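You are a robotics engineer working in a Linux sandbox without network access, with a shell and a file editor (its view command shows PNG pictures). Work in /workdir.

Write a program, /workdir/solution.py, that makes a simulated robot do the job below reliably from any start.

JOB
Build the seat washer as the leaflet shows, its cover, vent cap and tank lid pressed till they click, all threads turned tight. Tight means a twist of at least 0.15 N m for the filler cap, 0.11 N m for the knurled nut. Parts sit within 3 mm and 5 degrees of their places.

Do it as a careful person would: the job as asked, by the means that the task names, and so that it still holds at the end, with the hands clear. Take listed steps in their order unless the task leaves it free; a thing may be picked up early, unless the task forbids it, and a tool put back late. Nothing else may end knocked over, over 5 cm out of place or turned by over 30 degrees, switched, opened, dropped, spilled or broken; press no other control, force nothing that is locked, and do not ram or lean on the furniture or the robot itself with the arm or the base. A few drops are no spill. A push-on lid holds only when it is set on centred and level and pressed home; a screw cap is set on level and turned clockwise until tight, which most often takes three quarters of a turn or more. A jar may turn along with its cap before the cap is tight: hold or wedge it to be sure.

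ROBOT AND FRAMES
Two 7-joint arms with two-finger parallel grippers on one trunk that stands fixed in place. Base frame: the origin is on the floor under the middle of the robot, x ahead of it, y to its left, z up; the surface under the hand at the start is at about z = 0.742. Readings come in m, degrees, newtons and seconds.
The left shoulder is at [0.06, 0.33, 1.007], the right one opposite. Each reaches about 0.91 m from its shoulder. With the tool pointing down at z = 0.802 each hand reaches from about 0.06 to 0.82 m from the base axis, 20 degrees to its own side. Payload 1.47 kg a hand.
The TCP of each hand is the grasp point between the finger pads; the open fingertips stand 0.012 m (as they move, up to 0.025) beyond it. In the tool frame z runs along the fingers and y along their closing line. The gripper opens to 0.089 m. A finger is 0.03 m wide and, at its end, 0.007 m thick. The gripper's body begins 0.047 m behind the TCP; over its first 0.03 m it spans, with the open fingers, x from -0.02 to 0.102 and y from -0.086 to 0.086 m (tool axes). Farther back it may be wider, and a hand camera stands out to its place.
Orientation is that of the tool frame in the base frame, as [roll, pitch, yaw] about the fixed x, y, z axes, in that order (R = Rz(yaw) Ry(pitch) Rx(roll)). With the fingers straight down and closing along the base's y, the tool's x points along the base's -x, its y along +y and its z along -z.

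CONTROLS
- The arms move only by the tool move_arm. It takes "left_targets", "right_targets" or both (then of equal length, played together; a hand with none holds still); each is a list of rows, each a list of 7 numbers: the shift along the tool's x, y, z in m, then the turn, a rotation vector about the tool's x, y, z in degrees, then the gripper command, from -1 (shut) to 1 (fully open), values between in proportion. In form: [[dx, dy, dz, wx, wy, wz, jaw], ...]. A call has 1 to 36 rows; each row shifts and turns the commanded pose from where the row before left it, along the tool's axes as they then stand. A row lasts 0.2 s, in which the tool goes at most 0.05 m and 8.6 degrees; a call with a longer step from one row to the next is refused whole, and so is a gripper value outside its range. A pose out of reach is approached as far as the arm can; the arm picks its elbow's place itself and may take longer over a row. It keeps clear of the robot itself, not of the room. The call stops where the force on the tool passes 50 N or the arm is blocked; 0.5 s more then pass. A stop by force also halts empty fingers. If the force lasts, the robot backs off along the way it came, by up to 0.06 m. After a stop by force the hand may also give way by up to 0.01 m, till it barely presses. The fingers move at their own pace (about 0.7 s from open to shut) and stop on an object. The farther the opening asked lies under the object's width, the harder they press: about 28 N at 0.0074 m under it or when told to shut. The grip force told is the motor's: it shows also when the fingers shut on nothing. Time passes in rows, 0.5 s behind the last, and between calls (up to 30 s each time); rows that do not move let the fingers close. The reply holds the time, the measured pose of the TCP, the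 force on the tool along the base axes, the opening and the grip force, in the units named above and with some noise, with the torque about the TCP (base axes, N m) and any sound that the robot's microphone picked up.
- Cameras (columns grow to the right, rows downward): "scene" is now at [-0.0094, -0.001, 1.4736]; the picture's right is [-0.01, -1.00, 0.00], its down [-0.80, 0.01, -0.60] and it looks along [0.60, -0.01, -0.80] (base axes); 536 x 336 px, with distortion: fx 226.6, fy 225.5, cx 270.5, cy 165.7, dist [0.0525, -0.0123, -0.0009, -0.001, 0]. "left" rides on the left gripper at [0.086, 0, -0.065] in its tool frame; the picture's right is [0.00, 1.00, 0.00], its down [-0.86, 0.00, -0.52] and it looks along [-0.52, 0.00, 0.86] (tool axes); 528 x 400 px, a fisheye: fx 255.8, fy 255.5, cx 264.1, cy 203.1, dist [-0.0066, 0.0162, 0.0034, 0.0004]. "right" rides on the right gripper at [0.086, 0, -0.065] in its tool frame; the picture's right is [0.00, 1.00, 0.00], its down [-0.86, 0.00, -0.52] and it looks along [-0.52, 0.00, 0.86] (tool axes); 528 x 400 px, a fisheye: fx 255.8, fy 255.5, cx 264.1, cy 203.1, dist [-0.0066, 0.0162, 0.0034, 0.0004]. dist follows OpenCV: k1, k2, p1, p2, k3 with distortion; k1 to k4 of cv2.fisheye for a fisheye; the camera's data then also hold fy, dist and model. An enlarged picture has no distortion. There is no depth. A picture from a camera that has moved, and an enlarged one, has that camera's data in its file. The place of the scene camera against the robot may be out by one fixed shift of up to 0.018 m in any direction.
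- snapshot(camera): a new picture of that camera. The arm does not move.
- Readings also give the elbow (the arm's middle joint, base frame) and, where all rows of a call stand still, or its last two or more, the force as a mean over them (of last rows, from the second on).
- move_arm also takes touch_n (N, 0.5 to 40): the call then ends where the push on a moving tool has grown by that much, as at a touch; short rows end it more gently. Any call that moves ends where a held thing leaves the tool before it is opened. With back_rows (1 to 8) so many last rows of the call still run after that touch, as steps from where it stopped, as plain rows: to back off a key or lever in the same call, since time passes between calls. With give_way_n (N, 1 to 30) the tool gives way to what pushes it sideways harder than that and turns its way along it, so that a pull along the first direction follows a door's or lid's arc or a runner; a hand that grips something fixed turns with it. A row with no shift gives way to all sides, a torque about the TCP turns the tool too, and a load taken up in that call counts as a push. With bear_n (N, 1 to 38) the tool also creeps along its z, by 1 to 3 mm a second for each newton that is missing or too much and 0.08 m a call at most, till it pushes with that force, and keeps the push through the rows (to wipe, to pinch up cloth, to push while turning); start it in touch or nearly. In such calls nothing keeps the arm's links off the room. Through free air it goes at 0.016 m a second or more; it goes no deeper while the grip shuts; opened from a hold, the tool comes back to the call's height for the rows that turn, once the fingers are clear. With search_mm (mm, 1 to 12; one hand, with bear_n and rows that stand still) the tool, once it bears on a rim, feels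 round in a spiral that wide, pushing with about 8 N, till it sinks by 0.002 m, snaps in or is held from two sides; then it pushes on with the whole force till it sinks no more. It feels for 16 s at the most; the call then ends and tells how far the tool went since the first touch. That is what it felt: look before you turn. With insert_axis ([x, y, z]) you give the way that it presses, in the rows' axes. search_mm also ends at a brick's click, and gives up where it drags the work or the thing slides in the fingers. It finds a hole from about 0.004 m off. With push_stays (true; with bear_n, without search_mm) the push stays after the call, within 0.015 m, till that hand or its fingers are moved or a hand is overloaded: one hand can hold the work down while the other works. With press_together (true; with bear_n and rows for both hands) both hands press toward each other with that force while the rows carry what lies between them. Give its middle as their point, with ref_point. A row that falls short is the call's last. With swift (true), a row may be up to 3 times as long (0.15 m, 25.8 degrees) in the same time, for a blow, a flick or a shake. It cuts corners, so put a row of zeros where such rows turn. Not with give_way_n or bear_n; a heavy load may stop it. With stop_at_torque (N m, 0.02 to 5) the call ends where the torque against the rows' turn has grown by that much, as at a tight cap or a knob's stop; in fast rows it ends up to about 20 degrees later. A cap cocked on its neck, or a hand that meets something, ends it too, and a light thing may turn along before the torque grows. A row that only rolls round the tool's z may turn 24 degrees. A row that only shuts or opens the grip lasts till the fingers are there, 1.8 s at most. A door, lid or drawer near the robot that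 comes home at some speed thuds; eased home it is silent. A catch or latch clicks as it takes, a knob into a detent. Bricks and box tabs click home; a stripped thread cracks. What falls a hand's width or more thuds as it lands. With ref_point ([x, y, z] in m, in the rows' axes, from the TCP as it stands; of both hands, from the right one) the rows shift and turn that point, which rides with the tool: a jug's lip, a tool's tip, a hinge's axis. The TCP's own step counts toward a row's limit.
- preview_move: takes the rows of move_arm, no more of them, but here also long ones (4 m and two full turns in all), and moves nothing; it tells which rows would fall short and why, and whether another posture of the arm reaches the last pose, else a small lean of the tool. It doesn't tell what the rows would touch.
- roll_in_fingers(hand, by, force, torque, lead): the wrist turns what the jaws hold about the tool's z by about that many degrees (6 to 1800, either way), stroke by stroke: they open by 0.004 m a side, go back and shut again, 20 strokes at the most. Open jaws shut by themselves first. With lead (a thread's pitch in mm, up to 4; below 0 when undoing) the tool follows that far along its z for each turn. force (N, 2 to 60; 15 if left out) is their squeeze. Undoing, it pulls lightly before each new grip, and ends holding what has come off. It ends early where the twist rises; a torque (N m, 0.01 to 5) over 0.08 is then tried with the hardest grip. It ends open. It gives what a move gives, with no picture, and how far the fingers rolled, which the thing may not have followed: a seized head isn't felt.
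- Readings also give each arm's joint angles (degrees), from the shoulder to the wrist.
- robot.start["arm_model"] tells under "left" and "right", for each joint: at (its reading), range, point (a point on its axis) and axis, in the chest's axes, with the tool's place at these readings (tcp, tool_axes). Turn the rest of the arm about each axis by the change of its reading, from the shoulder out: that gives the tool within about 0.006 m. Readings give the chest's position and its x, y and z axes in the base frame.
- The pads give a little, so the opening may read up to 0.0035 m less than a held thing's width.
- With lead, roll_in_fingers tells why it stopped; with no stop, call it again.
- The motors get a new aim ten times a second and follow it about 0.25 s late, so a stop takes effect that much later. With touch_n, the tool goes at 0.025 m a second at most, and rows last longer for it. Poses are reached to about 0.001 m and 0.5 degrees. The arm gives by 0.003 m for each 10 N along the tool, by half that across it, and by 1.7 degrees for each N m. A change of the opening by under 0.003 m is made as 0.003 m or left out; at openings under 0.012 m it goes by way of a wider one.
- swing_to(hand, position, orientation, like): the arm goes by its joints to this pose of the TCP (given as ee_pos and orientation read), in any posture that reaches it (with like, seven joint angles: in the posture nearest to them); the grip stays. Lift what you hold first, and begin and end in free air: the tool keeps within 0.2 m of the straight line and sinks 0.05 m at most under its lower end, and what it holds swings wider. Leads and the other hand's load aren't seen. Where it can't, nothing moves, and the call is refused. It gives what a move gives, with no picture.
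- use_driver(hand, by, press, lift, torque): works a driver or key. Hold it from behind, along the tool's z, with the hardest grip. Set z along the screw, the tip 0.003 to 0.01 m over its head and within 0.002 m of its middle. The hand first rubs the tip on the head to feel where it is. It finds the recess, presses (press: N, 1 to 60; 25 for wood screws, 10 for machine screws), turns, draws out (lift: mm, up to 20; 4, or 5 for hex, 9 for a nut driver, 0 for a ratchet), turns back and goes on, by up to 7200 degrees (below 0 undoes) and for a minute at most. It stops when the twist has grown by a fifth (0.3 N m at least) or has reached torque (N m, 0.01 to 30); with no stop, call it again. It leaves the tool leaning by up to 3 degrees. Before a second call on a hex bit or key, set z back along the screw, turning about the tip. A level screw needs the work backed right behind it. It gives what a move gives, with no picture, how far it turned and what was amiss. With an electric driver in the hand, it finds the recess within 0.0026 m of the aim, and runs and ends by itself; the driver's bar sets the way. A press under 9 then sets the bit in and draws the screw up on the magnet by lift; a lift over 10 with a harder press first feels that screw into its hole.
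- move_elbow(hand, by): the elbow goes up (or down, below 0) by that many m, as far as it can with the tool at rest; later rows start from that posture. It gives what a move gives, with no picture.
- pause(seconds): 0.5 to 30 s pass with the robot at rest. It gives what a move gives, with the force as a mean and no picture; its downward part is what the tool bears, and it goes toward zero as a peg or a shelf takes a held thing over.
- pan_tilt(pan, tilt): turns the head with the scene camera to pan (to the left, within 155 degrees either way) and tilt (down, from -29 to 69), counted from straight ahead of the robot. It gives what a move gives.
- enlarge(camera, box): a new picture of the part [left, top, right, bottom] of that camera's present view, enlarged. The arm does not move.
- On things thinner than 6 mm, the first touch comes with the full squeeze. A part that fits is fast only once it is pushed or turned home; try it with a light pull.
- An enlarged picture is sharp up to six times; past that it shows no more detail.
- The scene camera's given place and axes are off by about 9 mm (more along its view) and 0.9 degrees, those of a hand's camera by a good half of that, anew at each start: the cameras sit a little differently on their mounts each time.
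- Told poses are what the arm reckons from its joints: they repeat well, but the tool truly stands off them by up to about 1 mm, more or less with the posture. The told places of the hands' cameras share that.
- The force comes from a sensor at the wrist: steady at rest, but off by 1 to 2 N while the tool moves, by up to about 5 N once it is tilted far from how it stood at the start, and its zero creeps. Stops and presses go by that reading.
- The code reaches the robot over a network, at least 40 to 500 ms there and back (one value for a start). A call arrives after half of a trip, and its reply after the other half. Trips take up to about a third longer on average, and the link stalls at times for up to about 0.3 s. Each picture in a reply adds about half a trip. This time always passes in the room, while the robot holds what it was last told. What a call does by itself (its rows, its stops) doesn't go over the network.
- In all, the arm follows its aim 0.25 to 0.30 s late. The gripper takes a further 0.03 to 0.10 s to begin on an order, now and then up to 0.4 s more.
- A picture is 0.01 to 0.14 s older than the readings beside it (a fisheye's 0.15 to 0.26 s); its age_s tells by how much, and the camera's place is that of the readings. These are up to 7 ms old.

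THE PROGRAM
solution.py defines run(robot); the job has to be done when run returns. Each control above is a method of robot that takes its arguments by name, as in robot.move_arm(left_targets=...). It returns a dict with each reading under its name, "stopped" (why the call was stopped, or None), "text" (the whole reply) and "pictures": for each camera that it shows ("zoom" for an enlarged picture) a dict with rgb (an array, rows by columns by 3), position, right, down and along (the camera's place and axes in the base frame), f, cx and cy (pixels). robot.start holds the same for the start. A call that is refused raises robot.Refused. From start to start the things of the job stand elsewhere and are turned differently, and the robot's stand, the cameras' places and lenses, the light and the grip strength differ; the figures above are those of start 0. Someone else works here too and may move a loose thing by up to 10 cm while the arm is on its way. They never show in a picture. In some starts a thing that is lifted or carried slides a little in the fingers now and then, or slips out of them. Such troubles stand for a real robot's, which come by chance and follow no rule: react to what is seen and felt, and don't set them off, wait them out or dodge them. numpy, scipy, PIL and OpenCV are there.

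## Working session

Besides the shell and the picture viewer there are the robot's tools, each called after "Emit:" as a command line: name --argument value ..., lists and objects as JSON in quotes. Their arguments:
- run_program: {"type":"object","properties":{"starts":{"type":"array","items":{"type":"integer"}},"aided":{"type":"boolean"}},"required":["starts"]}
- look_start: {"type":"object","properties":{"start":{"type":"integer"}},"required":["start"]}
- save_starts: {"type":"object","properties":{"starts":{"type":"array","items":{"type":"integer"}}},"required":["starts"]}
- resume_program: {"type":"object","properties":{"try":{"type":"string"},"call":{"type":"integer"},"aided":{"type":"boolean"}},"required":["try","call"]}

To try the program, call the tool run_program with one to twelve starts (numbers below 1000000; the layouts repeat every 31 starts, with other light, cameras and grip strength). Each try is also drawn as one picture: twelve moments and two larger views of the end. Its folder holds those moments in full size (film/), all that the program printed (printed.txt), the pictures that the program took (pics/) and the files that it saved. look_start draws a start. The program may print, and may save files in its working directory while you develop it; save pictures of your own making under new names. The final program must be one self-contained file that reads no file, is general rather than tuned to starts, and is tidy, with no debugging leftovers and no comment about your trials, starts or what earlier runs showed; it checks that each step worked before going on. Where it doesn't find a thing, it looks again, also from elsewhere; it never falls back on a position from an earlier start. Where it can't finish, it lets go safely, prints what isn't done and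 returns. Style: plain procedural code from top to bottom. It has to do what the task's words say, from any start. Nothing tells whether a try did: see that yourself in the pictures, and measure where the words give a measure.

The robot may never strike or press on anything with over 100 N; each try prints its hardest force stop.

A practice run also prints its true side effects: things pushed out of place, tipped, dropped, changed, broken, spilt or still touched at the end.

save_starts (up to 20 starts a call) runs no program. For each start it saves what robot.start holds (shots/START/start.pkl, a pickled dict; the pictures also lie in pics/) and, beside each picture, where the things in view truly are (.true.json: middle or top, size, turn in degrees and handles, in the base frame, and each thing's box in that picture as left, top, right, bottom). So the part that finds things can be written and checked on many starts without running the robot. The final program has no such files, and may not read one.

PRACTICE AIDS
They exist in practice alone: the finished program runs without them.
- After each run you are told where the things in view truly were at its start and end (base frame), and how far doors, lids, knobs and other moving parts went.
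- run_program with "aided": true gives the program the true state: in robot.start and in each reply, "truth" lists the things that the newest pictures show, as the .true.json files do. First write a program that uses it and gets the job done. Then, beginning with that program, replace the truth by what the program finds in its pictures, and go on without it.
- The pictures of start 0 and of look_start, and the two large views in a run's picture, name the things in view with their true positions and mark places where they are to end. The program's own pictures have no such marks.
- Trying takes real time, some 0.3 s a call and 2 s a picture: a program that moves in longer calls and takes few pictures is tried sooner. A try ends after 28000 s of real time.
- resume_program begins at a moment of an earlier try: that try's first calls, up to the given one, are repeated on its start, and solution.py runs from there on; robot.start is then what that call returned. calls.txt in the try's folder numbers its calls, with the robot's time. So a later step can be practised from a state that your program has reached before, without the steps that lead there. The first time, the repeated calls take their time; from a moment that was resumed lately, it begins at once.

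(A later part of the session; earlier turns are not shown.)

```bash
cd /workdir; cat src/a_geometry.py src/b_models.py src/b_steps.py
```

```text
"""Builds the seat washer in the order of its leaflet.

Every part has a small model of solids, edges and colours. The hand cameras are
first calibrated on their own fingers, then the models are matched to pictures
to find the parts, to see how a part sits in the fingers and where it must go.
Lengths are in mm and angles in degrees; a pose is a 4 x 4 matrix.
"""
from collections import namedtuple
from itertools import product

import cv2
import numpy as np
from scipy.spatial.transform import Rotation

X, Y, Z = np.eye(3)
FLOOR = 742   # the height of the table


# ---------------------------------------------------------------- poses

def shift(x=0.0, y=0.0, z=0.0):
    pose = np.eye(4)
    pose[:3, 3] = x, y, z
    return pose


def turn(vector, about=(0, 0, 0)):
    """A turn by a rotation vector about a point."""
    pose = np.eye(4)
    pose[:3, :3] = Rotation.from_rotvec(vector, degrees=True).as_matrix()
    pose[:3, 3] = about - pose[:3, :3] @ about
    return pose


def inverse(pose):
    return np.linalg.inv(pose)


def carry(pose, points):
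    return np.asarray(points, float) @ pose[:3, :3].T + pose[:3, 3]


def turn_of(pose):
    return Rotation.from_matrix(pose[:3, :3]).as_rotvec(degrees=True)


def unit(vector):
    return vector / (np.linalg.norm(vector, axis=-1, keepdims=True) + 1e-12)


def wrap(angle):
    return (angle + 180) % 360 - 180


def bearing(vector):
    return np.degrees(np.arctan2(vector[1], vector[0]))


def angle_between(a, b):
    return np.degrees(np.arccos(np.clip(unit(a) @ unit(b), -1, 1)))


def lean_of(pose):
    return angle_between(pose[:3, 2], Z)


def lying(pose):
    return lean_of(pose) > 30


def levelled(pose):
    """The pose with its z axis set upright."""
    return shift(*pose[:3, 3]) @ turn(Z * bearing(pose[:3, 0]))


# ---------------------------------------------------------------- shapes

def tube(radius, low, high, wall=999, at=(0, 0)):
    return [1, *at, radius, radius, low, high, wall]


def block(half_x, half_y, low, high, wall=999, at=(0, 0)):
    return [0, *at, half_x, half_y, low, high, wall]


def distance(solids, points):
    """Signed distance of points from a union of tubes and blocks."""
    is_round, x, y, half_x, half_y, low, high, wall = np.asarray(solids, float).T
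    dx = np.abs(points[..., :1] - x)
    dy = np.abs(points[..., 1:2] - y)
    side = np.where(is_round > 0, np.hypot(dx, dy) - half_x, corner(dx - half_x, dy - half_y))
    side = np.maximum(side, -side - wall)
    return corner(side, np.maximum(low - points[..., 2:], points[..., 2:] - high)).min(-1)


def corner(a, b):
    return np.hypot(np.maximum(a, 0), np.maximum(b, 0)) + np.minimum(np.maximum(a, b), 0)


def ring(radius, z, count=36, at=(0, 0)):
    """Edge samples, each a point and the edge's direction there."""
    a = (np.arange(count) + 0.5) * 2 * np.pi / count
    return np.c_[at[0] + radius * np.cos(a), at[1] + radius * np.sin(a), np.full(count, z),
                 -np.sin(a), np.cos(a), np.zeros(count)]


def line(a, b, count):
    a, b = np.array(a, float), np.array(b, float)
    share = np.linspace(0, 1, count + 2)[1:-1, None]
    return np.c_[a + share * (b - a), np.tile(unit(b - a), (count, 1))]


def oblong(half_x, half_y, z, count=10, at=(0, 0), cut=0):
    x, y = at
    sides = []
    for s in (-1, 1):
        sides.append(line((x - half_x + cut, y + s * half_y, z), (x + half_x - cut, y + s * half_y, z), count))
        sides.append(line((x + s * half_x, y - half_y + cut, z), (x + s * half_x, y + half_y - cut, z), count))
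    return np.vstack(sides)


def posts(half_x, half_y, low, high, count=6):
    return np.vstack([line((s * half_x, t * half_y, low), (s * half_x, t * half_y, high), count)
                      for s in (-1, 1) for t in (-1, 1)])


# ---------------------------------------------------------------- the parts
# A part's frame has its origin in the middle of its foot and z up. "walls" are
# round walls (radius, low, high and, if off the axis, x and y), whose outline depends on the point of view.

def shape(solids, edges, walls=()):
    solids, walls = np.array(solids, float), [(*wall, 0, 0)[:5] for wall in walls]
    return {"solids": solids, "edges": np.vstack(edges), "walls": walls, "height": solids[:, 6].max(),
            "radius": np.where(solids[:, 0] > 0, solids[:, 3] + np.hypot(solids[:, 1], solids[:, 2]),
                               np.hypot(*(np.abs(solids[:, 1:3]) + solids[:, 3:5]).T)).max()}


def span(model):
    """The radius of a ball round a shape's middle that holds all of it."""
    return np.hypot(model["radius"], np.abs(model["solids"][:, 5:7] - model["height"] / 2).max())


def lowest(model, pose):
    return carry(pose, model["edges"][:, :3])[:, 2].min()


def right_way_up(kind, pose):
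    """The same pose with the upper end for the top, if the part has no top or bottom."""
    return pose @ turn(Y * 180, Z * SHAPES[kind]["height"] / 2) if kind in EITHER_WAY and pose[2, 2] < 0 else pose


def joined(parts):
    """One shape made of several, each given with the place of its foot; all but the first lend it few edge samples."""
    strides = [1] + [max(len(model["edges"]) // 50, 1) for model, _ in parts[1:]]
    return shape(np.vstack([model["solids"] + (0, x, y, 0, 0, z, z, 0) for model, (x, y, z) in parts]),
                 [model["edges"][::stride] + (*place, 0, 0, 0) for (model, place), stride in zip(parts, strides)],
                 [np.add(wall, (0, z, z, x, y)) for model, (x, y, z) in parts for wall in model["walls"]])


CLEAN_SIDE, DIRTY_SIDE, HOLDER, SWITCH = (-94, 0), (94, 0), (0, -52), (0, 50)
POCKETS = (CLEAN_SIDE, DIRTY_SIDE)
OBLONG = ("clean", "waste", "lid", "nozzle")    # the other parts are round
EITHER_WAY = ("seal", "nut", "foam", "float")   # these have no top or bottom
TURNING_POINTS = {"motor": 27, "clean": 47, "lid": 9.5}   # the middle of the bulk, where that isn't half way up

SHAPES = {
    "base": shape(
        [block(135, 70, 0, 24), tube(25.1, 22, 48, 3), tube(14, 22, 45.5, 3.6, HOLDER), block(14, 9, 22, 30, at=SWITCH)]
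        + [block(34, 51, 22, 48, 3.8, at) for at in POCKETS] + [tube(5, 22, 31.5, at=at) for at in POCKETS]
        + [block(30, 5, 22, 32, at=(at[0], y)) for at in POCKETS for y in (-42.4, 42.4)],
        [oblong(135, 69.8, 22.6, 14, cut=12), ring(22.7, 48.2), ring(24.95, 48.2),
         ring(10.3, 44.9, 20, HOLDER), ring(14, 46, 20, HOLDER)]
        + [oblong(30.1, 47.1, 48, 12, at) for at in POCKETS] + [oblong(33.9, 50.7, 48, 12, at) for at in POCKETS]
        + [ring(4.55, 31.6, 16, at) for at in POCKETS]),
    "seal": shape([tube(12.9, 0, 8.5, 7)], [ring(13, 8.4, 48), ring(5.9, 7.6), ring(13, 0.7)], [(13, 1, 8.4)]),
    "boot": shape([tube(21.3, 1.3, 36, 2.7), tube(19.7, 0, 4)],
                  [ring(21.4, 35.85, 60), ring(18.2, 34.9, 48), ring(21.4, 1.35, 48)], [(21.4, 2, 35)]),
    "motor": shape([tube(16, 0, 2), tube(17.8, 1.9, 54), tube(6, 54, 56.5), tube(2.9, 56, 81)],
                   [ring(17.8, 52.6, 48), ring(6, 54.5, 20), ring(3, 79.7, 12), ring(17.85, 8, 48), ring(18, 2.1), ring(16, 0, 24)],
                   [(17.8, 2, 8), (17.7, 8, 52), (3, 58, 79)]),
    "impeller": shape([tube(23.4, 0, 12, 20)],
                      [ring(23.55, 12, 60), ring(11.9, 11.4), ring(8.1, 12, 24), ring(3.4, 11.6, 16), ring(23.55, 0.6),
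                       ring(3.6, 0, 12)]),
    "nut": shape([tube(10.8, 0, 13, 7.4)], [ring(10.9, 13, 48), ring(3.4, 12.6, 24), ring(10.85, 0.4)], [(10.8, 0, 13)]),
    "cover": shape([tube(28.9, 0, 96.5, 3), tube(25.8, 96, 104, 3.5), tube(26, 92, 95)],
                   [ring(25.9, 104, 48), ring(22.6, 104, 48), ring(28.8, 96.2, 48), ring(28.6, 0.5, 48), ring(26, 0, 24)],
                   [(28.9, 1, 88), (28.9, 88, 96), (25.85, 98, 103.5)]),
    "foam": shape([tube(21.9, 0, 16.8), tube(20.6, 16, 18)], [ring(22, 16.8, 60), ring(22, 1.2)], [(22, 1, 16)]),
    "vent": shape([tube(29.4, 0, 22), tube(28.3, 21, 23)],
                  [ring(29.5, 22, 48), ring(29.5, 0), ring(26.3, 0)]
                  + [ring(r, 23.4, 20) for r in (21.1, 18.8, 15.8, 13.5, 10.55, 8.25)], [(29.55, 1, 22)]),
    "clean": shape([block(29.2, 46.2, 0, 94.4), tube(16, 94, 114, 4)],
                   [oblong(29.2, 46.15, 94.1, 12, cut=3), oblong(29, 46.15, 1.2, 6, cut=3), posts(29, 45.7, 2, 93),
                    ring(16.05, 114.2), ring(12, 113.2), ring(16.1, 96.8)], [(16.1, 97, 114)]),
    "strainer": shape([tube(10.6, 0, 15), tube(15.4, 15, 22.4), tube(14.8, 22, 23)],
                      [ring(15.5, 22.4, 48), ring(15.5, 15), ring(10.9, 0, 20)] + [ring(r, 23.2, 20) for r in (11, 9.8, 8.25, 7.05)],
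                      [(15.4, 15, 22)]),
    "cap": shape([tube(20.8, 0.8, 23), tube(20, 0, 24)],
                 [ring(19.8, 24, 24), ring(20.95, 22.7, 60), ring(20.8, 0.6, 60), ring(20, 0, 24), ring(16.6, 0)], [(20.9, 1, 23)]),
    "waste": shape([block(29.2, 46.2, 0, 96, 2.8), tube(6.7, 0, 69), tube(4.5, 69, 87)],
                   [oblong(29.2, 46.2, 95.9, 12), oblong(26.3, 43.4, 96, 8), oblong(29.1, 46.1, 0.5, 6),
                    posts(29.15, 46.1, 2, 95), ring(4.5, 87, 16)], [(4.5, 70, 86)]),
    "float": shape([tube(14.9, 0, 18, 9.7)], [ring(15, 17.85, 48), ring(5.2, 16.9), ring(15, 1.2)], [(15, 0, 18)]),
    "lid": shape([block(26, 43, 0, 7), block(29, 45.6, 7, 11.1), block(7.6, 25.4, 11, 26.3)],
                 [oblong(29.35, 46.65, 10.1, 18, cut=2), oblong(7.55, 25.45, 26.3, 8, cut=2), oblong(8.2, 26.35, 12, 6, cut=2)]),
    "nozzle": shape([tube(9.5, 0, 45), block(18, 7.7, 45, 62), block(26.6, 7.7, 62, 79), block(25, 4.1, 79, 87.5)],
                    [oblong(25, 4, 87.7, 8), oblong(25.2, 4.3, 80.5, 8), oblong(26.9, 7.8, 78.1, 6, cut=2), ring(9.75, 0.5, 20)]
                    + [line((s * 9.8, t * 7.7, 45), (s * 27, t * 7.7, 72.4), 6) for s in (-1, 1) for t in (-1, 1)],
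                    [(9.7, 1, 40)]),
    "stand": shape([tube(22.2, 0, 5), tube(15, 5, 26.5, 4.5)], [ring(22.2, 4.7), ring(15, 26.4), ring(10.5, 26.4)],
                   [(15, 6, 26)]),
}


# ---------------------------------------------------------------- the hand

FULLY_OPEN = 88.8
CAMERA_MOUNT = np.array([[0, -0.8558, -0.5173, 86.3], [1, 0, 0, 0], [0, -0.5173, 0.8558, -64.4], [0, 0, 0, 1]])
FINGER_OFFSET = shift(-0.18, 0.15, -1.1) @ turn((0, 0.3, 0.14))   # where the fingers' outline lies against the tool


def fingertip(gap):
    """How far the fingertips stand beyond the TCP; the linkage swings them out as they close."""
    return np.sqrt(55 ** 2 - (gap / 2 - 9) ** 2) - 29.9


def hand_shape(gap):
    """The fingers and the body as the hand's own camera sees them."""
    tip, edges = fingertip(gap), []
    solids = [block(20, 50, -120, -47), block(37, 50, -300, -77), block(13, 18, -110, -73, at=(-41, 0))]
    for s in (-1, 1):
        pad = s * gap / 2
        solids += [block(15.5, 3.5, tip - 38, tip, at=(0, pad + s * 3.5)),
                   block(7, 4, tip - 38, tip - 8, at=(0, pad + s * 10.5)),
                   block(15, 18, tip - 70, tip - 35, at=(0, pad + s * 18))]
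        edges += [line((14.32, pad + s * 3, tip), (14.32, pad + s * 6.5, tip), 8),
                  line((15.65, pad + s * 7.03, tip - 2), (15.65, pad + s * 7.03, tip - 13), 10),
                  line((12, pad, tip - 1), (-12, pad, tip - 1), 12),
                  line((-14.38, pad, tip - 3.5), (-14.38, pad, tip - 31.5), 12)]
        if gap < 30:
            edges += [line((6.73, pad + s * 14.29, tip - 10.5), (6.73, pad + s * 14.29, tip - 23.5), 8),
                      line((13.37, pad + s * 0.2, tip - 1), (13.37, pad + s * 1.6, tip - 1), 3)]
    return shape(solids, edges)


def hand_balls(gap):
    """Balls (x, y, z, radius) that fill the hand: fingers, linkage, body, wrist and camera."""
    tip, balls = fingertip(gap), []
    for s in (-1, 1):
        pad = s * gap / 2
        balls += [(x, pad + s * 3.5, tip - z, 3.5) for x in (-12.5, -4, 4, 12.5) for z in (3.5, 14, 26)]
        balls += [(x, pad + s * 10, tip - z, 4.5) for x in (-3, 3) for z in (13, 25)]
        balls += [(x, pad + s * y, tip - z, r) for x in (-7, 7) for y, z, r in ((9, 41, 9), (19, 52, 10), (30, 62, 12))]
        balls += [(x, s * y, -62, 15) for x in (-6, 6) for y in (12, 36)] + [(0, s * 13, -110, 38)]
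    balls += [(0, 0, -150, 42), (0, 0, -195, 44), (0, 0, -247, 62), (88, 0, -68, 19), (60, 0, -90, 10), (-41, 0, -88, 19)]
    return np.array(balls)


# ---------------------------------------------------------------- the leaflet
# Each step: the part, what it sits on, its place there, how far above that place it first meets
# anything and how far above it comes to rest, the push that gets it there, and how it is made fast.

Step = namedtuple("Step", "name parent place entry rest push fastening")
STEPS = [
    Step("first seal", "base", (*CLEAN_SIDE, 24), 8, 0, 6, None),
    Step("second seal", "base", (*DIRTY_SIDE, 24), 8, 0, 6, None),
    Step("boot", "base", (0, 0, 24), 26, 0, 8, None),
    Step("motor", "boot", (0, 0, 4.2), 32, 0, 10, None),
    Step("impeller", "motor", (0, 0, 57.9), 24, 0, 8, None),
    Step("nut", "motor", (0, 0, 69.8), 12, 5.7, 4, "thread"),
    Step("cover", "base", (0, 0, 24), 86, 1.5, 10, "click"),
    Step("foam", "cover", (0, 0, 96), 7, 0, 4, None),
    Step("vent", "cover", (0, 0, 96.3), 18, 1.5, 10, "click"),
    Step("clean", "base", (*CLEAN_SIDE, 32.7), 16, 0, 10, None),
    Step("strainer", "clean", (0, 0, 99), 15, 0, 5, None),
    Step("cap", "clean", (0, 0, 102), 21, 9, 5, "thread"),
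    Step("waste", "base", (*DIRTY_SIDE, 32.7), 16, 0, 10, None),
    Step("float", "waste", (0, 0, 66), 31, 0, 4, None),
    Step("lid", "waste", (0, 0, 90), 7, 1, 10, "click"),
    Step("nozzle", "base", (*HOLDER, 24), 23, 0, 8, None),
]
```

```bash
cd /workdir; cat src/f_planning.py src/f_rescue.py
```

```text
# ---------------------------------------------------------------- planning
# The ways to pinch each kind of part, the best first: its width there, the heights over its foot between which the
# pads touch it, the bearing of the line that the fingers close along (None: any), and how far they squeeze.

Pinch = namedtuple("Pinch", "width low high closing squeeze breadth", defaults=[0])
PINCHES = {
    "seal": [Pinch(25.8, 1.2, 8.5, None, 3.2)],
    "boot": [Pinch(42.6, 26, 36, None, 11)],
    "motor": [Pinch(35.6, 35, 54, None, 8), Pinch(35.6, 10, 35, None, 8)],
    "impeller": [Pinch(46.8, 1.5, 12, None, 8)],
    "nut": [Pinch(21.6, 5, 13, None, 14)],
    "cover": [Pinch(58, 74, 97, None, 8)],
    "foam": [Pinch(43.6, 9, 18, None, 16)],
    "vent": [Pinch(58.4, 4, 21, None, 8)],
    "clean": [Pinch(58.6, 68, 95, 0, 8), Pinch(32, 98, 114, None, 8)],
    "strainer": [Pinch(30.8, 16, 23, None, 6)],
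    "cap": [Pinch(41.6, 5, 23, None, 8)],
    "waste": [Pinch(59, 70, 96, 0, 8), Pinch(9, 71, 87, None, 9)],
    "float": [Pinch(29.8, 5, 18, None, 6)],
    "lid": [Pinch(16.3, 14, 27.5, 0, 8), Pinch(52.4, 14, 27.5, 90, 8)],
    "nozzle": [Pinch(54.2, 62, 80, 0, 8), Pinch(16.3, 62, 80, 90, 8)],
}
LEEWAY = 14           # how much wider than a part the fingers are opened round it
EASY, HARD = 36, 60   # the costs of a plan that needs no second thought, and of one that is a last resort

# A plan takes a part from its start to a goal with one hand. hold is the tool's pose in the part's frame. The hand
# comes straight down to a point that lies back from there along the fingers, which are leeway wider than the part.
Plan = namedtuple("Plan", "cost name hand pinch hold start goal back leeway", defaults=[None] * 6 + [0, LEEWAY])


def hold(pinch, spin, tilt):
    """The tool's pose on a standing part. A tilted pad is set off so that its low corner does the holding."""
    aside = np.clip(0.4 * tilt, -12, 12) * (pinch.high - pinch.low < 15)
    tip = pinch.low + (15 - abs(aside)) * np.sin(np.radians(abs(tilt)))
    middle = (tip + pinch.high) / 2
    depth = (middle - tip) / np.cos(np.radians(tilt))
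    return shift(z=middle) @ pointing(spin, tilt) @ shift(aside, 0, depth - fingertip(pinch.width))


def side_hold(pinch, spin, tilt):
    """The tool's pose on the upper end of a tall part that lies on its side."""
    return turn(Z * spin) @ shift(z=pinch.high - 17) @ pointing(0, tilt) @ shift(z=14 - fingertip(pinch.width))


def squared(pose, kind):
    """The pose of a part that leans, set upright about its middle; the fingers needn't lean with it."""
    half = SHAPES[kind]["height"] / 2
    return pose if lying(pose) else levelled(pose @ shift(z=half)) @ shift(z=-half)


def balls_at(poses, gap):
    """The middles of the balls that fill the hand, for each pose of the tool, and their radii."""
    balls = hand_balls(gap)
    return balls[:, :3] @ poses[:, :3, :3].transpose(0, 2, 1) + poses[:, None, :3, 3], balls[:, 3]


def room(poses, gap, others):
    """For each pose of the tool, how near the hand comes to the other things."""
    points, radii = balls_at(poses, gap)
    nearest = np.full(points.shape[:2], 40.0)
    for model, pose in others:
        local = carry(inverse(pose), points)
        near = (np.hypot(local[..., 0], local[..., 1]) < model["radius"] + radii + 40) & (local[..., 2] < model["height"] + radii + 40)
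        gaps = distance(model["solids"], local[near]) - np.broadcast_to(radii, near.shape)[near]
        nearest[near] = np.minimum(nearest[near], gaps)
    over_table = np.where(radii > 5, points[..., 2] - radii - FLOOR, 40)
    return np.minimum(nearest, over_table).min(1)


def passes(kind, pose, holds, gap, back=0):
    """For each hold on a part in a pose, whether the hand gets there past the part itself."""
    aloft = raised(pose, 500)
    stages = [aloft @ holds] + [raised(aloft @ holds @ shift(z=-back), by) for by in (0, 12, 28, 50)]
    clear = np.ones(len(holds), bool)
    for stage in stages:
        clear[clear] = room(stage[clear], gap, [(SHAPES[kind], aloft)]) > 1
    return clear


def trespass(poses):
    """How far the hand stands out over the area of the parts, where it isn't known what stands."""
    (points, radii), (low, high) = balls_at(poses, 60), now["area"]
    beyond = np.maximum(np.maximum(low[1] - points[..., 1], points[..., 1] - high[1]), points[..., 0] - high[0])
    return np.maximum(beyond + radii - 0.5 * np.maximum(points[..., 2] - FLOOR - 150, 0), 0).max(1)


def view_blocked(poses, point, others):
    """For each pose of the tool, whether something stands between its camera and a point."""
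    eyes = (poses @ CAMERA_MOUNT)[:, None, :3, 3]
    points = point + (eyes - point) * np.linspace(0.3, 0.9, 7)[:, None]
    return np.min([distance(model["solids"], carry(inverse(pose), points)).min(1) for model, pose in others], 0) < 2


def failures(poses):
    """For each pose of the tool, how many grasps much like it have failed in this step."""
    return sum(np.abs((poses - failed) * (25, 25, 25, 1)).max((1, 2)) < 10 for failed in now["failed"])


def tilts(poses):
    """For each pose of the tool, how far it is from pointing down, and how far the line it closes along is from level."""
    return np.degrees(np.arccos(np.clip(-poses[:, 2, 2], -1, 1))), np.degrees(np.arcsin(np.minimum(np.abs(poses[:, 2, 1]), 1)))


def costs(hand, poses, gap, others, point, rise, ease, most_slant=11):
    """How bad each pose of the tool is for working at a point, coming from rise above it; a tilt of ease costs one."""
    reach = np.minimum(spare_reach(hand, poses), spare_reach(hand, raised(poses, rise)))
    roll, (tilt, slant) = np.abs(wrist_roll(hand, poses)), tilts(poses)
    live = (reach > 4) & (roll < 150) & (slant < most_slant) & (tilt < 76)
    cost = np.where(live, (tilt / ease) ** 2 + (tilt > 2) + (roll / 90) ** 3 + 60 / np.maximum(reach, 1), np.inf)
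    if live.any():
        poses = poses[live]
        free = np.min([room(raised(poses, by), gap, others) for by in (0, rise / 2, rise)], 0)
        cost[live] += (np.where(free > 0.5, 60 / (np.maximum(free, 0) + 1), np.inf) + trespass(poses) / 5
                       + 6 * view_blocked(poses, point, others) + 8 * failures(poses))
    return cost


def cheapest(plans):
    return min(plans, key=lambda plan: plan.cost, default=Plan(np.inf))


def plan_move(name, start, goal, rise, others):
    """Chooses the hand and its hold on a part, and which way round the part is to come to its goal."""
    kind, best = things[name]["kind"], Plan(np.inf)
    start = squared(start, kind)
    if lying(start):
        holder, ease, angles = side_hold, 25, [sign * tilt for tilt in (45, 60, 30, 75, 20) for sign in (1, -1)]
    else:
        holder, ease, angles = hold, 8.5, sorted(range(-40, 41, 4), key=abs)
    for (rank, pinch), tilt in product(enumerate(PINCHES[kind]), angles):
        if not lying(start) and 2 * (tilt / ease) ** 2 + 8 * rank > best.cost:
            continue
        spins = np.arange(0, 360, 15) if pinch.closing is None else np.array([pinch.closing - 90, pinch.closing + 90])
        holds = np.array([holder(pinch, spin, tilt) for spin in spins])
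        fits = passes(kind, start, holds, pinch.width + LEEWAY)
        allowed = fits[:, None] & ((spins[:, None] - spins) % (180 if kind in OBLONG else 1) == 0)
        for hand in SIDE:
            taking = costs(hand, start @ holds, pinch.width + LEEWAY + 4, others, carry(start, Z * pinch.high), 40, ease)
            if taking.min() < best.cost:
                leaving = costs(hand, goal @ holds, pinch.width + 8, others, carry(goal, Z * rise), rise + 8, ease)
                both = np.where(allowed, taking[:, None] + leaving, np.inf) + 8 * rank
                first, last = np.unravel_index(both.argmin(), both.shape)
                best = cheapest([best, Plan(both.min(), name, hand, pinch, holds[first], start,
                                            goal @ holds[last] @ inverse(holds[first]))])
    return best


def free_places(name, others):
    """A few places among the parts where there is room to set one down, those that both hands reach first."""
    radius, (low, high) = SHAPES[things[name]["kind"]]["radius"], now["area"]
    places = grid(15, (X, 300), (Y, 500)) + (*(low + high) / 2, FLOOR)
    places = places[((places[:, :2] > low + 20 + radius) & (places[:, :2] < high - 20 - radius)).all(1)]
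    free = np.min([distance(model["solids"], carry(inverse(pose), places + Z * 15)) for model, pose in others], 0) - radius
    reach = np.array([np.linalg.norm((places - shoulder(hand))[:, :2], axis=1) for hand in SIDE])
    worth = np.minimum(free, 45) - np.maximum(reach.max(0) - 660, 0) / 8 - np.maximum(reach.min(0) - 660, 0)
    chosen = []
    for k in np.argsort(-worth):
        if free[k] > 12 and len(chosen) < 6 and all(np.linalg.norm(places[k] - place) > 50 for place in chosen):
            chosen.append(places[k])
    return chosen


def plan_relay(name, goal, rise, others, keep_off=()):
    """Plans to stand a part on a free place from which it is easier to take to its goal."""
    kind, start, best = things[name]["kind"], things[name]["pose"], Plan(np.inf)
    for place, yaw in product(free_places(name, [*others, *keep_off]), range(0, 180 if kind in OBLONG else 1, 45)):
        if best.cost > EASY - 6:
            stop = shift(*place) @ turn(Z * yaw)
            there = plan_move(name, start, stop, 20, others)
            if there.cost < best.cost:
                best = cheapest([best, there._replace(cost=max(there.cost, plan_move(name, stop, goal, rise, others).cost))])
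    return best
# ---------------------------------------------------------------- planning for parts that have fallen
# A fallen part is pinched wherever the fingers get at it. A round one offers its whole side and, if it is short,
# its two ends; the others offer these faces, where breadth is half the width of a flat one.

CLASPS = {
    "clean": [Pinch(58.6, 0, 94, 0, 8, 46), Pinch(32, 98, 114, None, 8)],
    "strainer": [Pinch(30.8, 15, 23, None, 6)],
    "waste": [Pinch(59, 0, 96, 0, 8, 46), Pinch(9, 71, 87, None, 9)],
    "lid": [Pinch(16.3, 13, 27, 0, 8, 25), Pinch(52.4, 13, 27, 90, 8, 7), Pinch(58.7, 7, 11, 0, 8, 45)],
    "nozzle": [Pinch(54.2, 64, 79, 0, 8, 7), Pinch(16.3, 52, 79, 90, 8, 14), Pinch(19.2, 0, 42, None, 8)],
}
SNUG = 8          # the leeway of the fingers round a fallen part
MOST_SLANT = 46   # how far from level they may close


def faces_of(kind):
    """The pinches for a fallen part, each with frames midway between the pads, which close along their y."""
    model, found = SHAPES[kind], []
    for pinch in CLASPS.get(kind, [PINCHES[kind][0]._replace(low=0)]):
        closings = range(0, 360, 15) if pinch.closing is None else (pinch.closing, pinch.closing + 180)
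        found.append((pinch, [turn(Z * (closing - 90)) @ shift(z=(pinch.low + pinch.high) / 2) for closing in closings]))
    if kind not in OBLONG and model["height"] < 40:
        half = 0.7 * model["radius"]
        found.append((Pinch(model["height"], -half, half, None, 7, half),
                      [shift(z=model["height"] / 2) @ turn(X * quarter) for quarter in (90, -90)]))
    return found


def clasps(kind, pinch, frames):
    """Holds from all sides in which the pads lap over a part's faces, and how weak each of them is."""
    half, tips = (pinch.high - pinch.low) / 2, []
    for angle, aside, depth in product(range(0, 360, 15), (0, 8, -8, 15, -15), (4, 7, 11, 17, 26)):
        edge = np.abs(turn(Y * angle)[:3, 2]) @ (pinch.breadth, 0, half)
        tips.append(turn(Y * angle) @ shift(aside, 0, depth - edge))
    spots = np.array([(x * pinch.breadth, 0, z * half) for x, z in product(np.linspace(-1, 1, 9), repeat=2)])
    x, _, z = np.array([carry(inverse(tip), spots) for tip in tips]).T
    lap = np.minimum(np.minimum(15.5 - np.abs(x), -z), z + 36).max(0)
    tips, lap = np.array(tips)[lap > 3.4], lap[lap > 3.4]
    tips = np.concatenate([frame @ tips for frame in frames])
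    lever = np.linalg.norm((tips @ shift(z=-8))[:, :3, 3] - Z * TURNING_POINTS.get(kind, SHAPES[kind]["height"] / 2), axis=1)
    return tips @ shift(z=-fingertip(pinch.width)), np.tile(30 / np.minimum(lap, 10), len(frames)) + lever / 8


def awkwardness(poses, gap):
    """How bad each pose of the tool is by its tilt alone; it is ruled out if the hand would touch the table."""
    (points, radii), (tilt, slant) = balls_at(poses, gap), tilts(poses)
    possible = (tilt < 76) & (slant < MOST_SLANT) & ((points[..., 2] - radii).min(1) > FLOOR + 2)
    return np.where(possible, (tilt / 25) ** 2 + (slant / 15) ** 2, np.inf)


def resting_ways(kind):
    """The poses of a part on the table (on its foot, its head or a side), and how far each is from standing."""
    turns = [np.eye(4), turn(Y * 180)] + [turn(Y * 90) @ turn(Z * roll) for roll in range(0, 360, 90 if kind in OBLONG else 15)]
    return [(raised(way_up, FLOOR - lowest(SHAPES[kind], way_up)), lean_of(right_way_up(kind, way_up))) for way_up in turns]


def ways_to_rescue(name, others):
    """Plans to take a fallen part, each for a way of setting it down but not yet for a place; the cheapest first."""
    kind, start, plans = things[name]["kind"], things[name]["pose"], []
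    for (pinch, frames), back in product(faces_of(kind), (0, 30)):
        gap, (holds, weak) = pinch.width + SNUG, clasps(kind, pinch, frames)
        good = np.isfinite(awkwardness(start @ holds, gap))
        good[good] = passes(kind, start, holds[good], gap, back)
        if not good.any():
            continue
        holds = holds[good]
        weak = weak[good] + (tilts(start @ holds)[1] / 15) ** 2 + back / 10
        leaving = [(rest, awkwardness(rest @ holds, gap) + lean / 3) for rest, lean in resting_ways(kind)]
        for hand in SIDE:
            taking = weak + np.max([costs(hand, start @ holds @ shift(z=-z), gap + 1, others, middle_of(name), 40, 25, MOST_SLANT)
                                    for z in {0, back}], 0)
            plans += [Plan(taking[k] + cost[k], name, hand, pinch, holds[k], start, rest, back, SNUG)
                      for rest, cost in leaving for k in np.argsort(taking + cost)[:3]]
    return sorted((plan for plan in plans if np.isfinite(plan.cost)), key=lambda plan: plan.cost)


def plan_rescue(name, others, keep_off=()):
    """Plans to set a fallen part down on a free place: standing, or else so that it can be stood up next."""
    kind, best = things[name]["kind"], Plan(np.inf)
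    model, places = SHAPES[kind], free_places(name, [*others, *keep_off])
    for plan in ways_to_rescue(name, others)[:200 * len(places)]:
        gap = plan.pinch.width + SNUG
        if plan.cost < best.cost - 5 and passes(kind, plan.goal, plan.hold[None], gap, plan.back)[0]:
            centred = shift(*-carry(plan.goal, Z * model["height"] / 2)[:2]) @ plan.goal
            for place in places:
                stops = np.array([shift(*place[:2]) @ turn(Z * yaw) @ centred for yaw in range(0, 360, 20)])
                cost = plan.cost + np.max([costs(plan.hand, stops @ plan.hold @ shift(z=-z), gap, others, place + Z * 20, 30, 99, MOST_SLANT)
                                           for z in {0, plan.back}], 0)
                if 45 < lean_of(centred) < 135:   # it is stood up from the side of its top, which should face the robot
                    cost += np.abs(wrap(bearing(stops[:, :3, 2].T) - 180)) / 12
                for k in np.argsort(cost):
                    if cost[k] < best.cost and gap_to(others, carry(raised(stops[k], 20), model["edges"][:, :3])).min() > 8:
                        best = plan._replace(cost=cost[k], goal=stops[k])
    return best._replace(cost=best.cost - lean_of(best.goal) / 3 - 10) if best.name else best


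# ---------------------------------------------------------------- choosing the next move

def plan_aside(step, others, keep_off=()):
    """Plans to set a step's part down on a free place."""
    plan = Plan(np.inf)
    if step.name == "cover" or not lying(things[step.name]["pose"]):
        plan = plan_relay(step.name, place_of(step), step.entry, others, keep_off)
    return plan if plan.cost < HARD else cheapest([plan, plan_rescue(step.name, others, keep_off)])


def plan_part(step, others):
    """Plans to take a step's part to its place, or else to a better start. Returns whether it gets to its place too."""
    start, direct = things[step.name]["pose"], Plan(np.inf)
    if step.name == "cover" or not lying(start):
        direct = plan_move(step.name, start, place_of(step), step.entry, others)
    if direct.cost > EASY:
        aside = plan_aside(step, others)
        if aside.cost < direct.cost - 10:
            return aside, False
    return direct, True


def plan_step(step):
    """The next move toward a step; where its part is hemmed in, that is to set a neighbour aside."""
    plan, final = plan_part(step, bodies(step.name))
    round_it = (shape([tube(90, 0, 100)], [ring(90, 0)]), shift(*middle_of(step.name)[:2], FLOOR))
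    for later in STEPS[STEPS.index(step) + 1:]:
        if plan.cost > HARD and later.name in things and np.linalg.norm(middle_of(later.name) - middle_of(step.name)) < 190:
            without = plan_part(step, bodies(step.name, later.name))[0]
            if without.cost < plan.cost - 15:
                aside = plan_aside(later, bodies(later.name), [round_it])
                if aside.cost < plan.cost - 15:
                    plan, final = aside._replace(cost=max(aside.cost, without.cost)), False
    if not np.isfinite(plan.cost):
        now["lost"] = step.name
        raise Trouble("no hand can get at it")
    return plan, final
```

```bash
cd /workdir; cat src/g_handling.py src/i_main.py
```

```text
# ---------------------------------------------------------------- handling parts

def place_of(step, like=None):
    """Where a step's part belongs; of the poses that come to the same, the one turned most like another."""
    pose = things[step.parent]["pose"] @ shift(*step.place)
    if like is None:
        return pose
    spin = bearing((inverse(pose) @ like)[:3, 0])
    return pose @ turn(Z * (180 * np.round(spin / 180) if step.name in OBLONG else spin))


def sight_washer(picture, step):
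    """Finds afresh what is built so far, and on it the part that carries a step's part. Returns whether it was seen."""
    base = levelled(things["base"]["pose"])
    relocate("base", raised(base, FLOOR - base[2, 3]))
    built = [done for done in STEPS[:STEPS.index(step)] if things[done.name]["fitted"]]
    for done in built:
        things[done.name]["pose"] = place_of(done, things[done.name]["pose"])
    names, base = ["base"] + [done.name for done in built], things["base"]["pose"]
    washer = joined([(body(name)[0], (inverse(base) @ things[name]["pose"])[:3, 3]) for name in names])
    views, others, slack = [(picture, washer)], bodies(*names), (2, 2, 1, 0.15, 0.15, 0.4)
    _, nudged = sweep([picture], washer, [base], grid(0.7, (X, 2.8), (Y, 2.8)), 0.7, others)
    pose, share, count = refine(views, base, slack, others)
    nudged, nudged_share, _ = refine(views, nudged, slack, others, expected=base)
    if nudged_share > share + 0.04:
        pose, share = nudged, nudged_share
    if share < CLEARLY:
        _, moved = sweep([picture], washer, [base @ turn(Z * yaw) for yaw in np.arange(-3, 3.1, 0.75)],
                         grid(1, (X, 10), (Y, 10)), 1, others)
        moved, moved_share, _ = refine(views, moved, slack, others)
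        if moved_share > max(share + 0.15, CLEARLY - 0.05):
            pose, share = moved, moved_share
    if DEBUG: note('   washer', round(share, 2), count, dstr(base, pose), pstr(pose)); _mark2(picture, pose)
    if count < 30 or share < PLAINLY:
        return False
    relocate("base", pose)
    if step.parent != "base":
        sight(picture, step.parent, 1.4, (0.7, 0.7, 0.2, 0.5, 0.5, 1), CLEARLY - 0.1)
    return True


def sight_loose(picture, name):
    """Finds a loose part exactly. It may stand tilted, or lie the other way round."""
    before = things[name]["pose"]
    share = sight(picture, name, 8, (3, 3, 0.7, 0.2, 0.2, 3), PLAINLY)
    if share < CLEARLY:
        share = sight_askew(picture, name, [before], 4, max(share + 0.1, PLAINLY)) or share
    if not share:
        now["lost"] = name
        raise Trouble("it isn't where it was")
    if name == "cover" and lying(before) and turn_end_for_end([picture], (3, 3, 0.7, 0.2, 0.2, 3), (2, 1.5, 1, 0.6), 1.5):
        raise Trouble("it lies the other way round")


def pick(plan):
    """Takes a part and returns its pose in the tool's frame."""
    name, hand = plan.name, plan.hand
    ready = plan.start @ plan.hold @ shift(z=-plan.back)
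    take_turn(hand)
    swing(hand, at_height(hand, ready, HIGH))
    grip(hand, plan.pinch.width + LEEWAY)
    if keep_track(wide(hand)):
        raise Trouble("something has been moved")
    top = carry(things[name]["pose"], body(name)[0]["edges"][:, :3])[:, 2].max()
    rise = top + 12 - carry(ready, hand_balls(opening(hand))[:, :3])[:, 2].min()
    go(hand, at_height(hand, ready, max(OVER_ALL, ready[2, 3] + rise + 10 - FLOOR)))
    lower(hand, leaned(hand, raised(ready, rise)))
    sight_loose(look(hand, middle_of(name), 280 if name in OBLONG or lying(plan.start) else 200), name)
    grasp = squared(things[name]["pose"], things[name]["kind"]) @ plan.hold
    ready = grasp @ shift(z=-plan.back)
    try:
        lower(hand, raised(ready, min(rise - 3, 40)), ready, grasp)
        take_hold(hand, plan.pinch)
    except Trouble:
        now["failed"].append(grasp)
        raise
    now["held"] = plan._replace(start=things[name]["pose"])
    seen = inverse(tool(hand)) @ things[name]["pose"]
    in_hand = turn(Y * turn_of(seen @ plan.hold)[1]) @ inverse(plan.hold)
    middle = carry(plan.hold, Z * fingertip(plan.pinch.width))
    in_hand[:3, 3] += (carry(seen, middle) - carry(in_hand, middle)) * (1, 0, 1)
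    now["in hand"] = in_hand


def held_pose():
    return tool(now["held"].hand) @ now["in hand"]


def tool_for(pose):
    """The pose of the tool that has the held part in this pose."""
    return pose @ inverse(now["in hand"])


def convey(goal):
    """Carries the held part over whatever stands near its way, and lowers it to the goal."""
    name, hand = now["held"].name, now["held"].hand
    start, end = tool(hand), tool_for(goal)
    track = np.linspace(start[:2, 3], end[:2, 3], 12)
    tops = [carry(pose, model["edges"][:, :3])[:, 2].max() for model, pose in bodies(name)
            if np.linalg.norm(track - pose[:2, 3], axis=1).min() < model["radius"] + 130]
    hangs = max(pose[2, 3] - carry(pose @ now["in hand"], body(name)[0]["edges"][:, :3])[:, 2].min() for pose in (start, end))
    level = max(max(tops, default=FLOOR) + 20 + max(hangs, 30), start[2, 3] + 30, end[2, 3] + 20)
    go(hand, leaned(hand, raised(start, 30)), step=15, within=99)
    go(hand, leaned(hand, raised(start, level - start[2, 3])), leaned(hand, raised(end, level - end[2, 3])), within=99)
    go(hand, end, step=5, touch_n=5)


def see_held(picture):
    """Notes how the held part sits in the fingers now."""
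    name = now["held"].name
    share = sight_held(picture, name, now["in hand"])
    now["in hand"] = inverse(picture["tool"]) @ things[name]["pose"]
    return share


def within_room(pose, rise):
    """Whether the hand can bring the held part down into a pose, as it sits in the fingers."""
    held, poses = now["held"], np.array([tool_for(raised(pose, by)) for by in (0, rise)])
    return spare_reach(held.hand, poses).min() > -1 and room(poses, held.pinch.width, bodies(held.name)).min() > -1


def press(hand, axis, force, rows, **options):
    now["told"][hand] = None
    return call("move_arm", **{hand + "_targets": [row(hand)] * int(np.clip(rows, 6, 36))}, bear_n=force,
                insert_axis=(axis @ tool(hand)[:3, :3]).tolist(), **options)


def let_go(hand, pinch):
    now["held"] = None
    grip(hand, pinch.width + 8)
    go(hand, leaned(hand, raised(tool(hand), min(pinch.high - pinch.low + 15, 40))), step=12, within=99)


def set_down(pose):
    """Sets the held part down on the table."""
    held = now["held"]
    convey(raised(pose, 30))
    see_held(look(held.hand, carry(held_pose(), Z * held.pinch.high), 280))
    go(held.hand, tool_for(raised(pose, 16 if lying(held.start) else 8)), step=15)
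    move(held.hand, tool_for(raised(pose, -5)), step=2, touch_n=2.5)
    things[held.name]["pose"] = pose
    let_go(held.hand, held.pinch)


def height_over(seat, pose):
    return (inverse(seat) @ pose)[2, 3]


def ease_in(step, seat):
    """Lowers a soft part, which a push would turn in the fingers, into the mouth of its place.

    Where it meets the rim, it is lifted and tried a little to one side. Returns the seat as the hand felt it, if it did.
    """
    hand = now["held"].hand
    for aside in ((0, 0), (0.9, 0), (-0.9, 0), (0, 1.2), (0, -1.2), (1.8, 0), (-1.8, 0)):
        mouth = shift(*tool(hand)[:3, :2] @ aside * (1, 1, 0)) @ seat
        go(hand, tool_for(mouth @ shift(z=step.entry + 2)))
        move(hand, tool_for(mouth @ shift(z=step.entry - 6)), step=1, rest=1, touch_n=2.5)
        if height_over(seat, held_pose()) < step.entry - 4.5:
            return mouth
    return None


def line_up(step):
    """Looks at the held part and at its place, and returns the pose in which it will sit there."""
    picture = look(now["held"].hand, carry(place_of(step), Z * (step.entry + 15)), 300)
    things[step.name]["pose"] = held_pose()
    if not sight_washer(picture, step):
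        now["lost"] = "base"
        raise Trouble("the base isn't where it was")
    if see_held(picture) < FOUND:
        raise Trouble("it doesn't sit in the fingers as it should")
    seat = place_of(step, held_pose())
    if not within_room(seat, step.entry):
        raise Trouble("it has slid too far in the fingers")
    return seat


def push_in(step, seat, searches):
    """Pushes the held part down into its seat, feeling round for the way in if need be. Returns whether it went in."""
    hand = now["held"].hand
    move(hand, tool_for(seat @ shift(z=step.rest - 3)), step=4, touch_n=3)
    for options in [{}] + [{"search_mm": width} for width in searches]:
        press(hand, -seat[:3, 2], step.push, 6 + (height_over(seat, held_pose()) - step.rest) / 2, **options)
        if not holding(hand, now["held"].pinch):
            raise Trouble("it slipped out of the fingers")
        if height_over(seat, held_pose()) < step.rest + min(4, (step.entry - step.rest) / 2):
            things[step.name]["pose"] = seat @ shift(z=step.rest)
            return True
    return False


def settle(step, feel):
    """Lines the held part up and lowers it into its place. Returns whether it went in."""
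    hand, seat = now["held"].hand, line_up(step)
    if step.name in ("boot", "foam"):
        mouth = ease_in(step, seat)
        went_in = mouth is not None and push_in(step, mouth, [])
    else:
        go(hand, tool_for(seat @ shift(z=step.entry + 2)))
        went_in = push_in(step, seat, [feel])
    if not went_in:
        go(hand, tool_for(seat @ shift(z=step.entry + 8)), step=10)
    return went_in


def sits_right(step, highest):
    """Whether a step's part is thought to sit level in its place, no higher over it than that."""
    pose = things[step.name]["pose"]
    off = inverse(place_of(step, pose)) @ pose
    return np.hypot(*off[:2, 3]) < 5 and -5 < off[2, 3] < highest + 3.5 and np.linalg.norm(turn_of(off)) < 5


def sight_seated(picture, step, highest):
    """Finds a part that has been set in its place. Returns the share of its edges that were found."""
    name = step.name
    sight_washer(picture, step)
    seat = place_of(step, things[name]["pose"])
    heights = np.linspace(0, highest, int(highest / 1.5) + 1) if name in now["fast"] else [highest]
    things[name]["pose"] = sweep([picture], body(name)[0], [seat @ shift(z=z) for z in heights],
                                 grid(0.7, (X, 0.7), (Y, 0.7)), 0.7, bodies(name))[1]
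    share = sight(picture, name, 1.4, (0.7, 0.7, 2, 2, 2, 1), PLAINLY)
    if share < 0.85:
        share = sight_askew(picture, name, [seat], min(step.entry, 30), max(share + 0.1, PLAINLY)) or share
    if DEBUG: note('   seated', name, round(share, 2), dstr(seat, things[name]["pose"]))
    return share


def second_look(hand, name):
    """A picture of a part from higher up and farther round it; the hand then comes back."""
    start, middle = aim(hand), middle_of(name)
    higher = leaned(hand, raised(start, 70))
    go(hand, higher, leaned(hand, turn(-Z * np.copysign(60, wrist_roll(hand, start)), middle) @ higher), within=99)
    picture = look(hand, middle, 220)
    go(hand, higher, start, within=99)
    return picture


def check_seated(step, hand, highest):
    """Looks whether a part sits in its place, no higher over it than that. If not, it counts as loose unless it is fast."""
    name = step.name
    share = sight_seated(look(hand, middle_of(name), 300), step, highest)
    if not (share and sits_right(step, highest)):
        share = sight_seated(second_look(hand, name), step, highest)
    right = share > 0 and sits_right(step, highest)
    things[name]["fitted"] = right or name in now["fast"]
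    if not share:
        now["lost"] = name
    if not right:
        raise Trouble("it doesn't sit right")


def put_on(step):
    """Fetches a step's part and sets it in its place."""
    for _ in range(5):
        plan, final = plan_step(step)
        pick(plan)
        if final:
            break
        set_down(plan.goal)
    else:
        raise Trouble("no hand can get it there")
    convey(place_of(step, plan.goal) @ shift(z=step.entry + 8))
    if not any(settle(step, feel) for feel in (3, 4, 5)):
        raise Trouble("it doesn't go in")
    let_go(plan.hand, plan.pinch)
    check_seated(step, plan.hand, step.rest)
# ---------------------------------------------------------------- the job

def clear_hands():
    """Puts down what is held and takes both hands up."""
    held = now["held"]
    if held and holding(held.hand, held.pinch):
        places = [shift(*place) @ turn(Z * bearing(held_pose()[:3, 0])) for place in free_places(held.name, bodies(held.name))]
        on_table = lying(held.start) or held.start[2, 3] < FLOOR + 8
        set_down(next((pose for pose in [held.start] * int(on_table) + places if within_room(pose, 30)), held.start))
    elif held:
        things[held.name]["pose"] = shift(*held_pose()[:2, 3], FLOOR)
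        now.update(held=None, lost=held.name)
    for hand in sorted(SIDE, key=lambda hand: -tool(hand)[2, 3]):
        if now["reply"][hand + "_grasp_force"] > 0.5:
            grip(hand, opening(hand) + 10)
        withdraw(hand)
        if tool(other(hand))[2, 3] < FLOOR + HIGH - 10:
            park(hand)


def fit(step):
    """Does one step of the leaflet, starting it afresh when something goes wrong."""
    now.update(step=step.name, failed=[])
    for _ in range(7):
        try:
            clear_hands()
            for name in (now["lost"], None if step.name in things else step.name):
                if name:
                    seek(name)
                if name == step.name:
                    things[name]["fitted"] = name in now["fast"] or sits_right(step, step.rest)
            now["lost"] = None
            if not things[step.name]["fitted"]:
                put_on(step)
            if step.fastening == "click":
                click(step)
            if step.fastening == "thread":
                screw(step)
            return
        except (Trouble, now["robot"].Refused) as trouble:
            print(f"{step.name}: {trouble}")
    raise Trouble(f"the {step.name} can't be fitted")


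def check_catches():
    """Presses once more if a catch was heard to come open; the vent passes the push on to the cover."""
    for step in STEPS:
        if step.name in ("vent", "lid") and now["catches"] < len(CLICKS):
            fit(step)
    if now["catches"] < len(CLICKS):
        raise Trouble("a catch has come open")


def run(robot):
    things.clear()
    now.update(robot=robot, reply=robot.start, mount={}, mat={}, told={},
               asked=dict.fromkeys(SIDE, FULLY_OPEN), step=None, held=None, lost=None, fast=set(), catches=0)
    to_do = [step.name for step in STEPS] + ["the last check"]
    try:
        for hand in SIDE:
            calibrate(hand)
        survey()
        for step in STEPS:
            fit(step)
            to_do.remove(step.name)
        check_catches()
        to_do.clear()
    except (Trouble, robot.Refused) as trouble:
        print(f"Giving up: {trouble}.")
    try:
        clear_hands()
        for hand in SIDE:
            park(hand)
    except (Trouble, robot.Refused) as trouble:
        print(f"The hands aren't parked: {trouble}.")
    print("Not done: " + ", ".join(to_do) if to_do else "The seat washer is built.")
```

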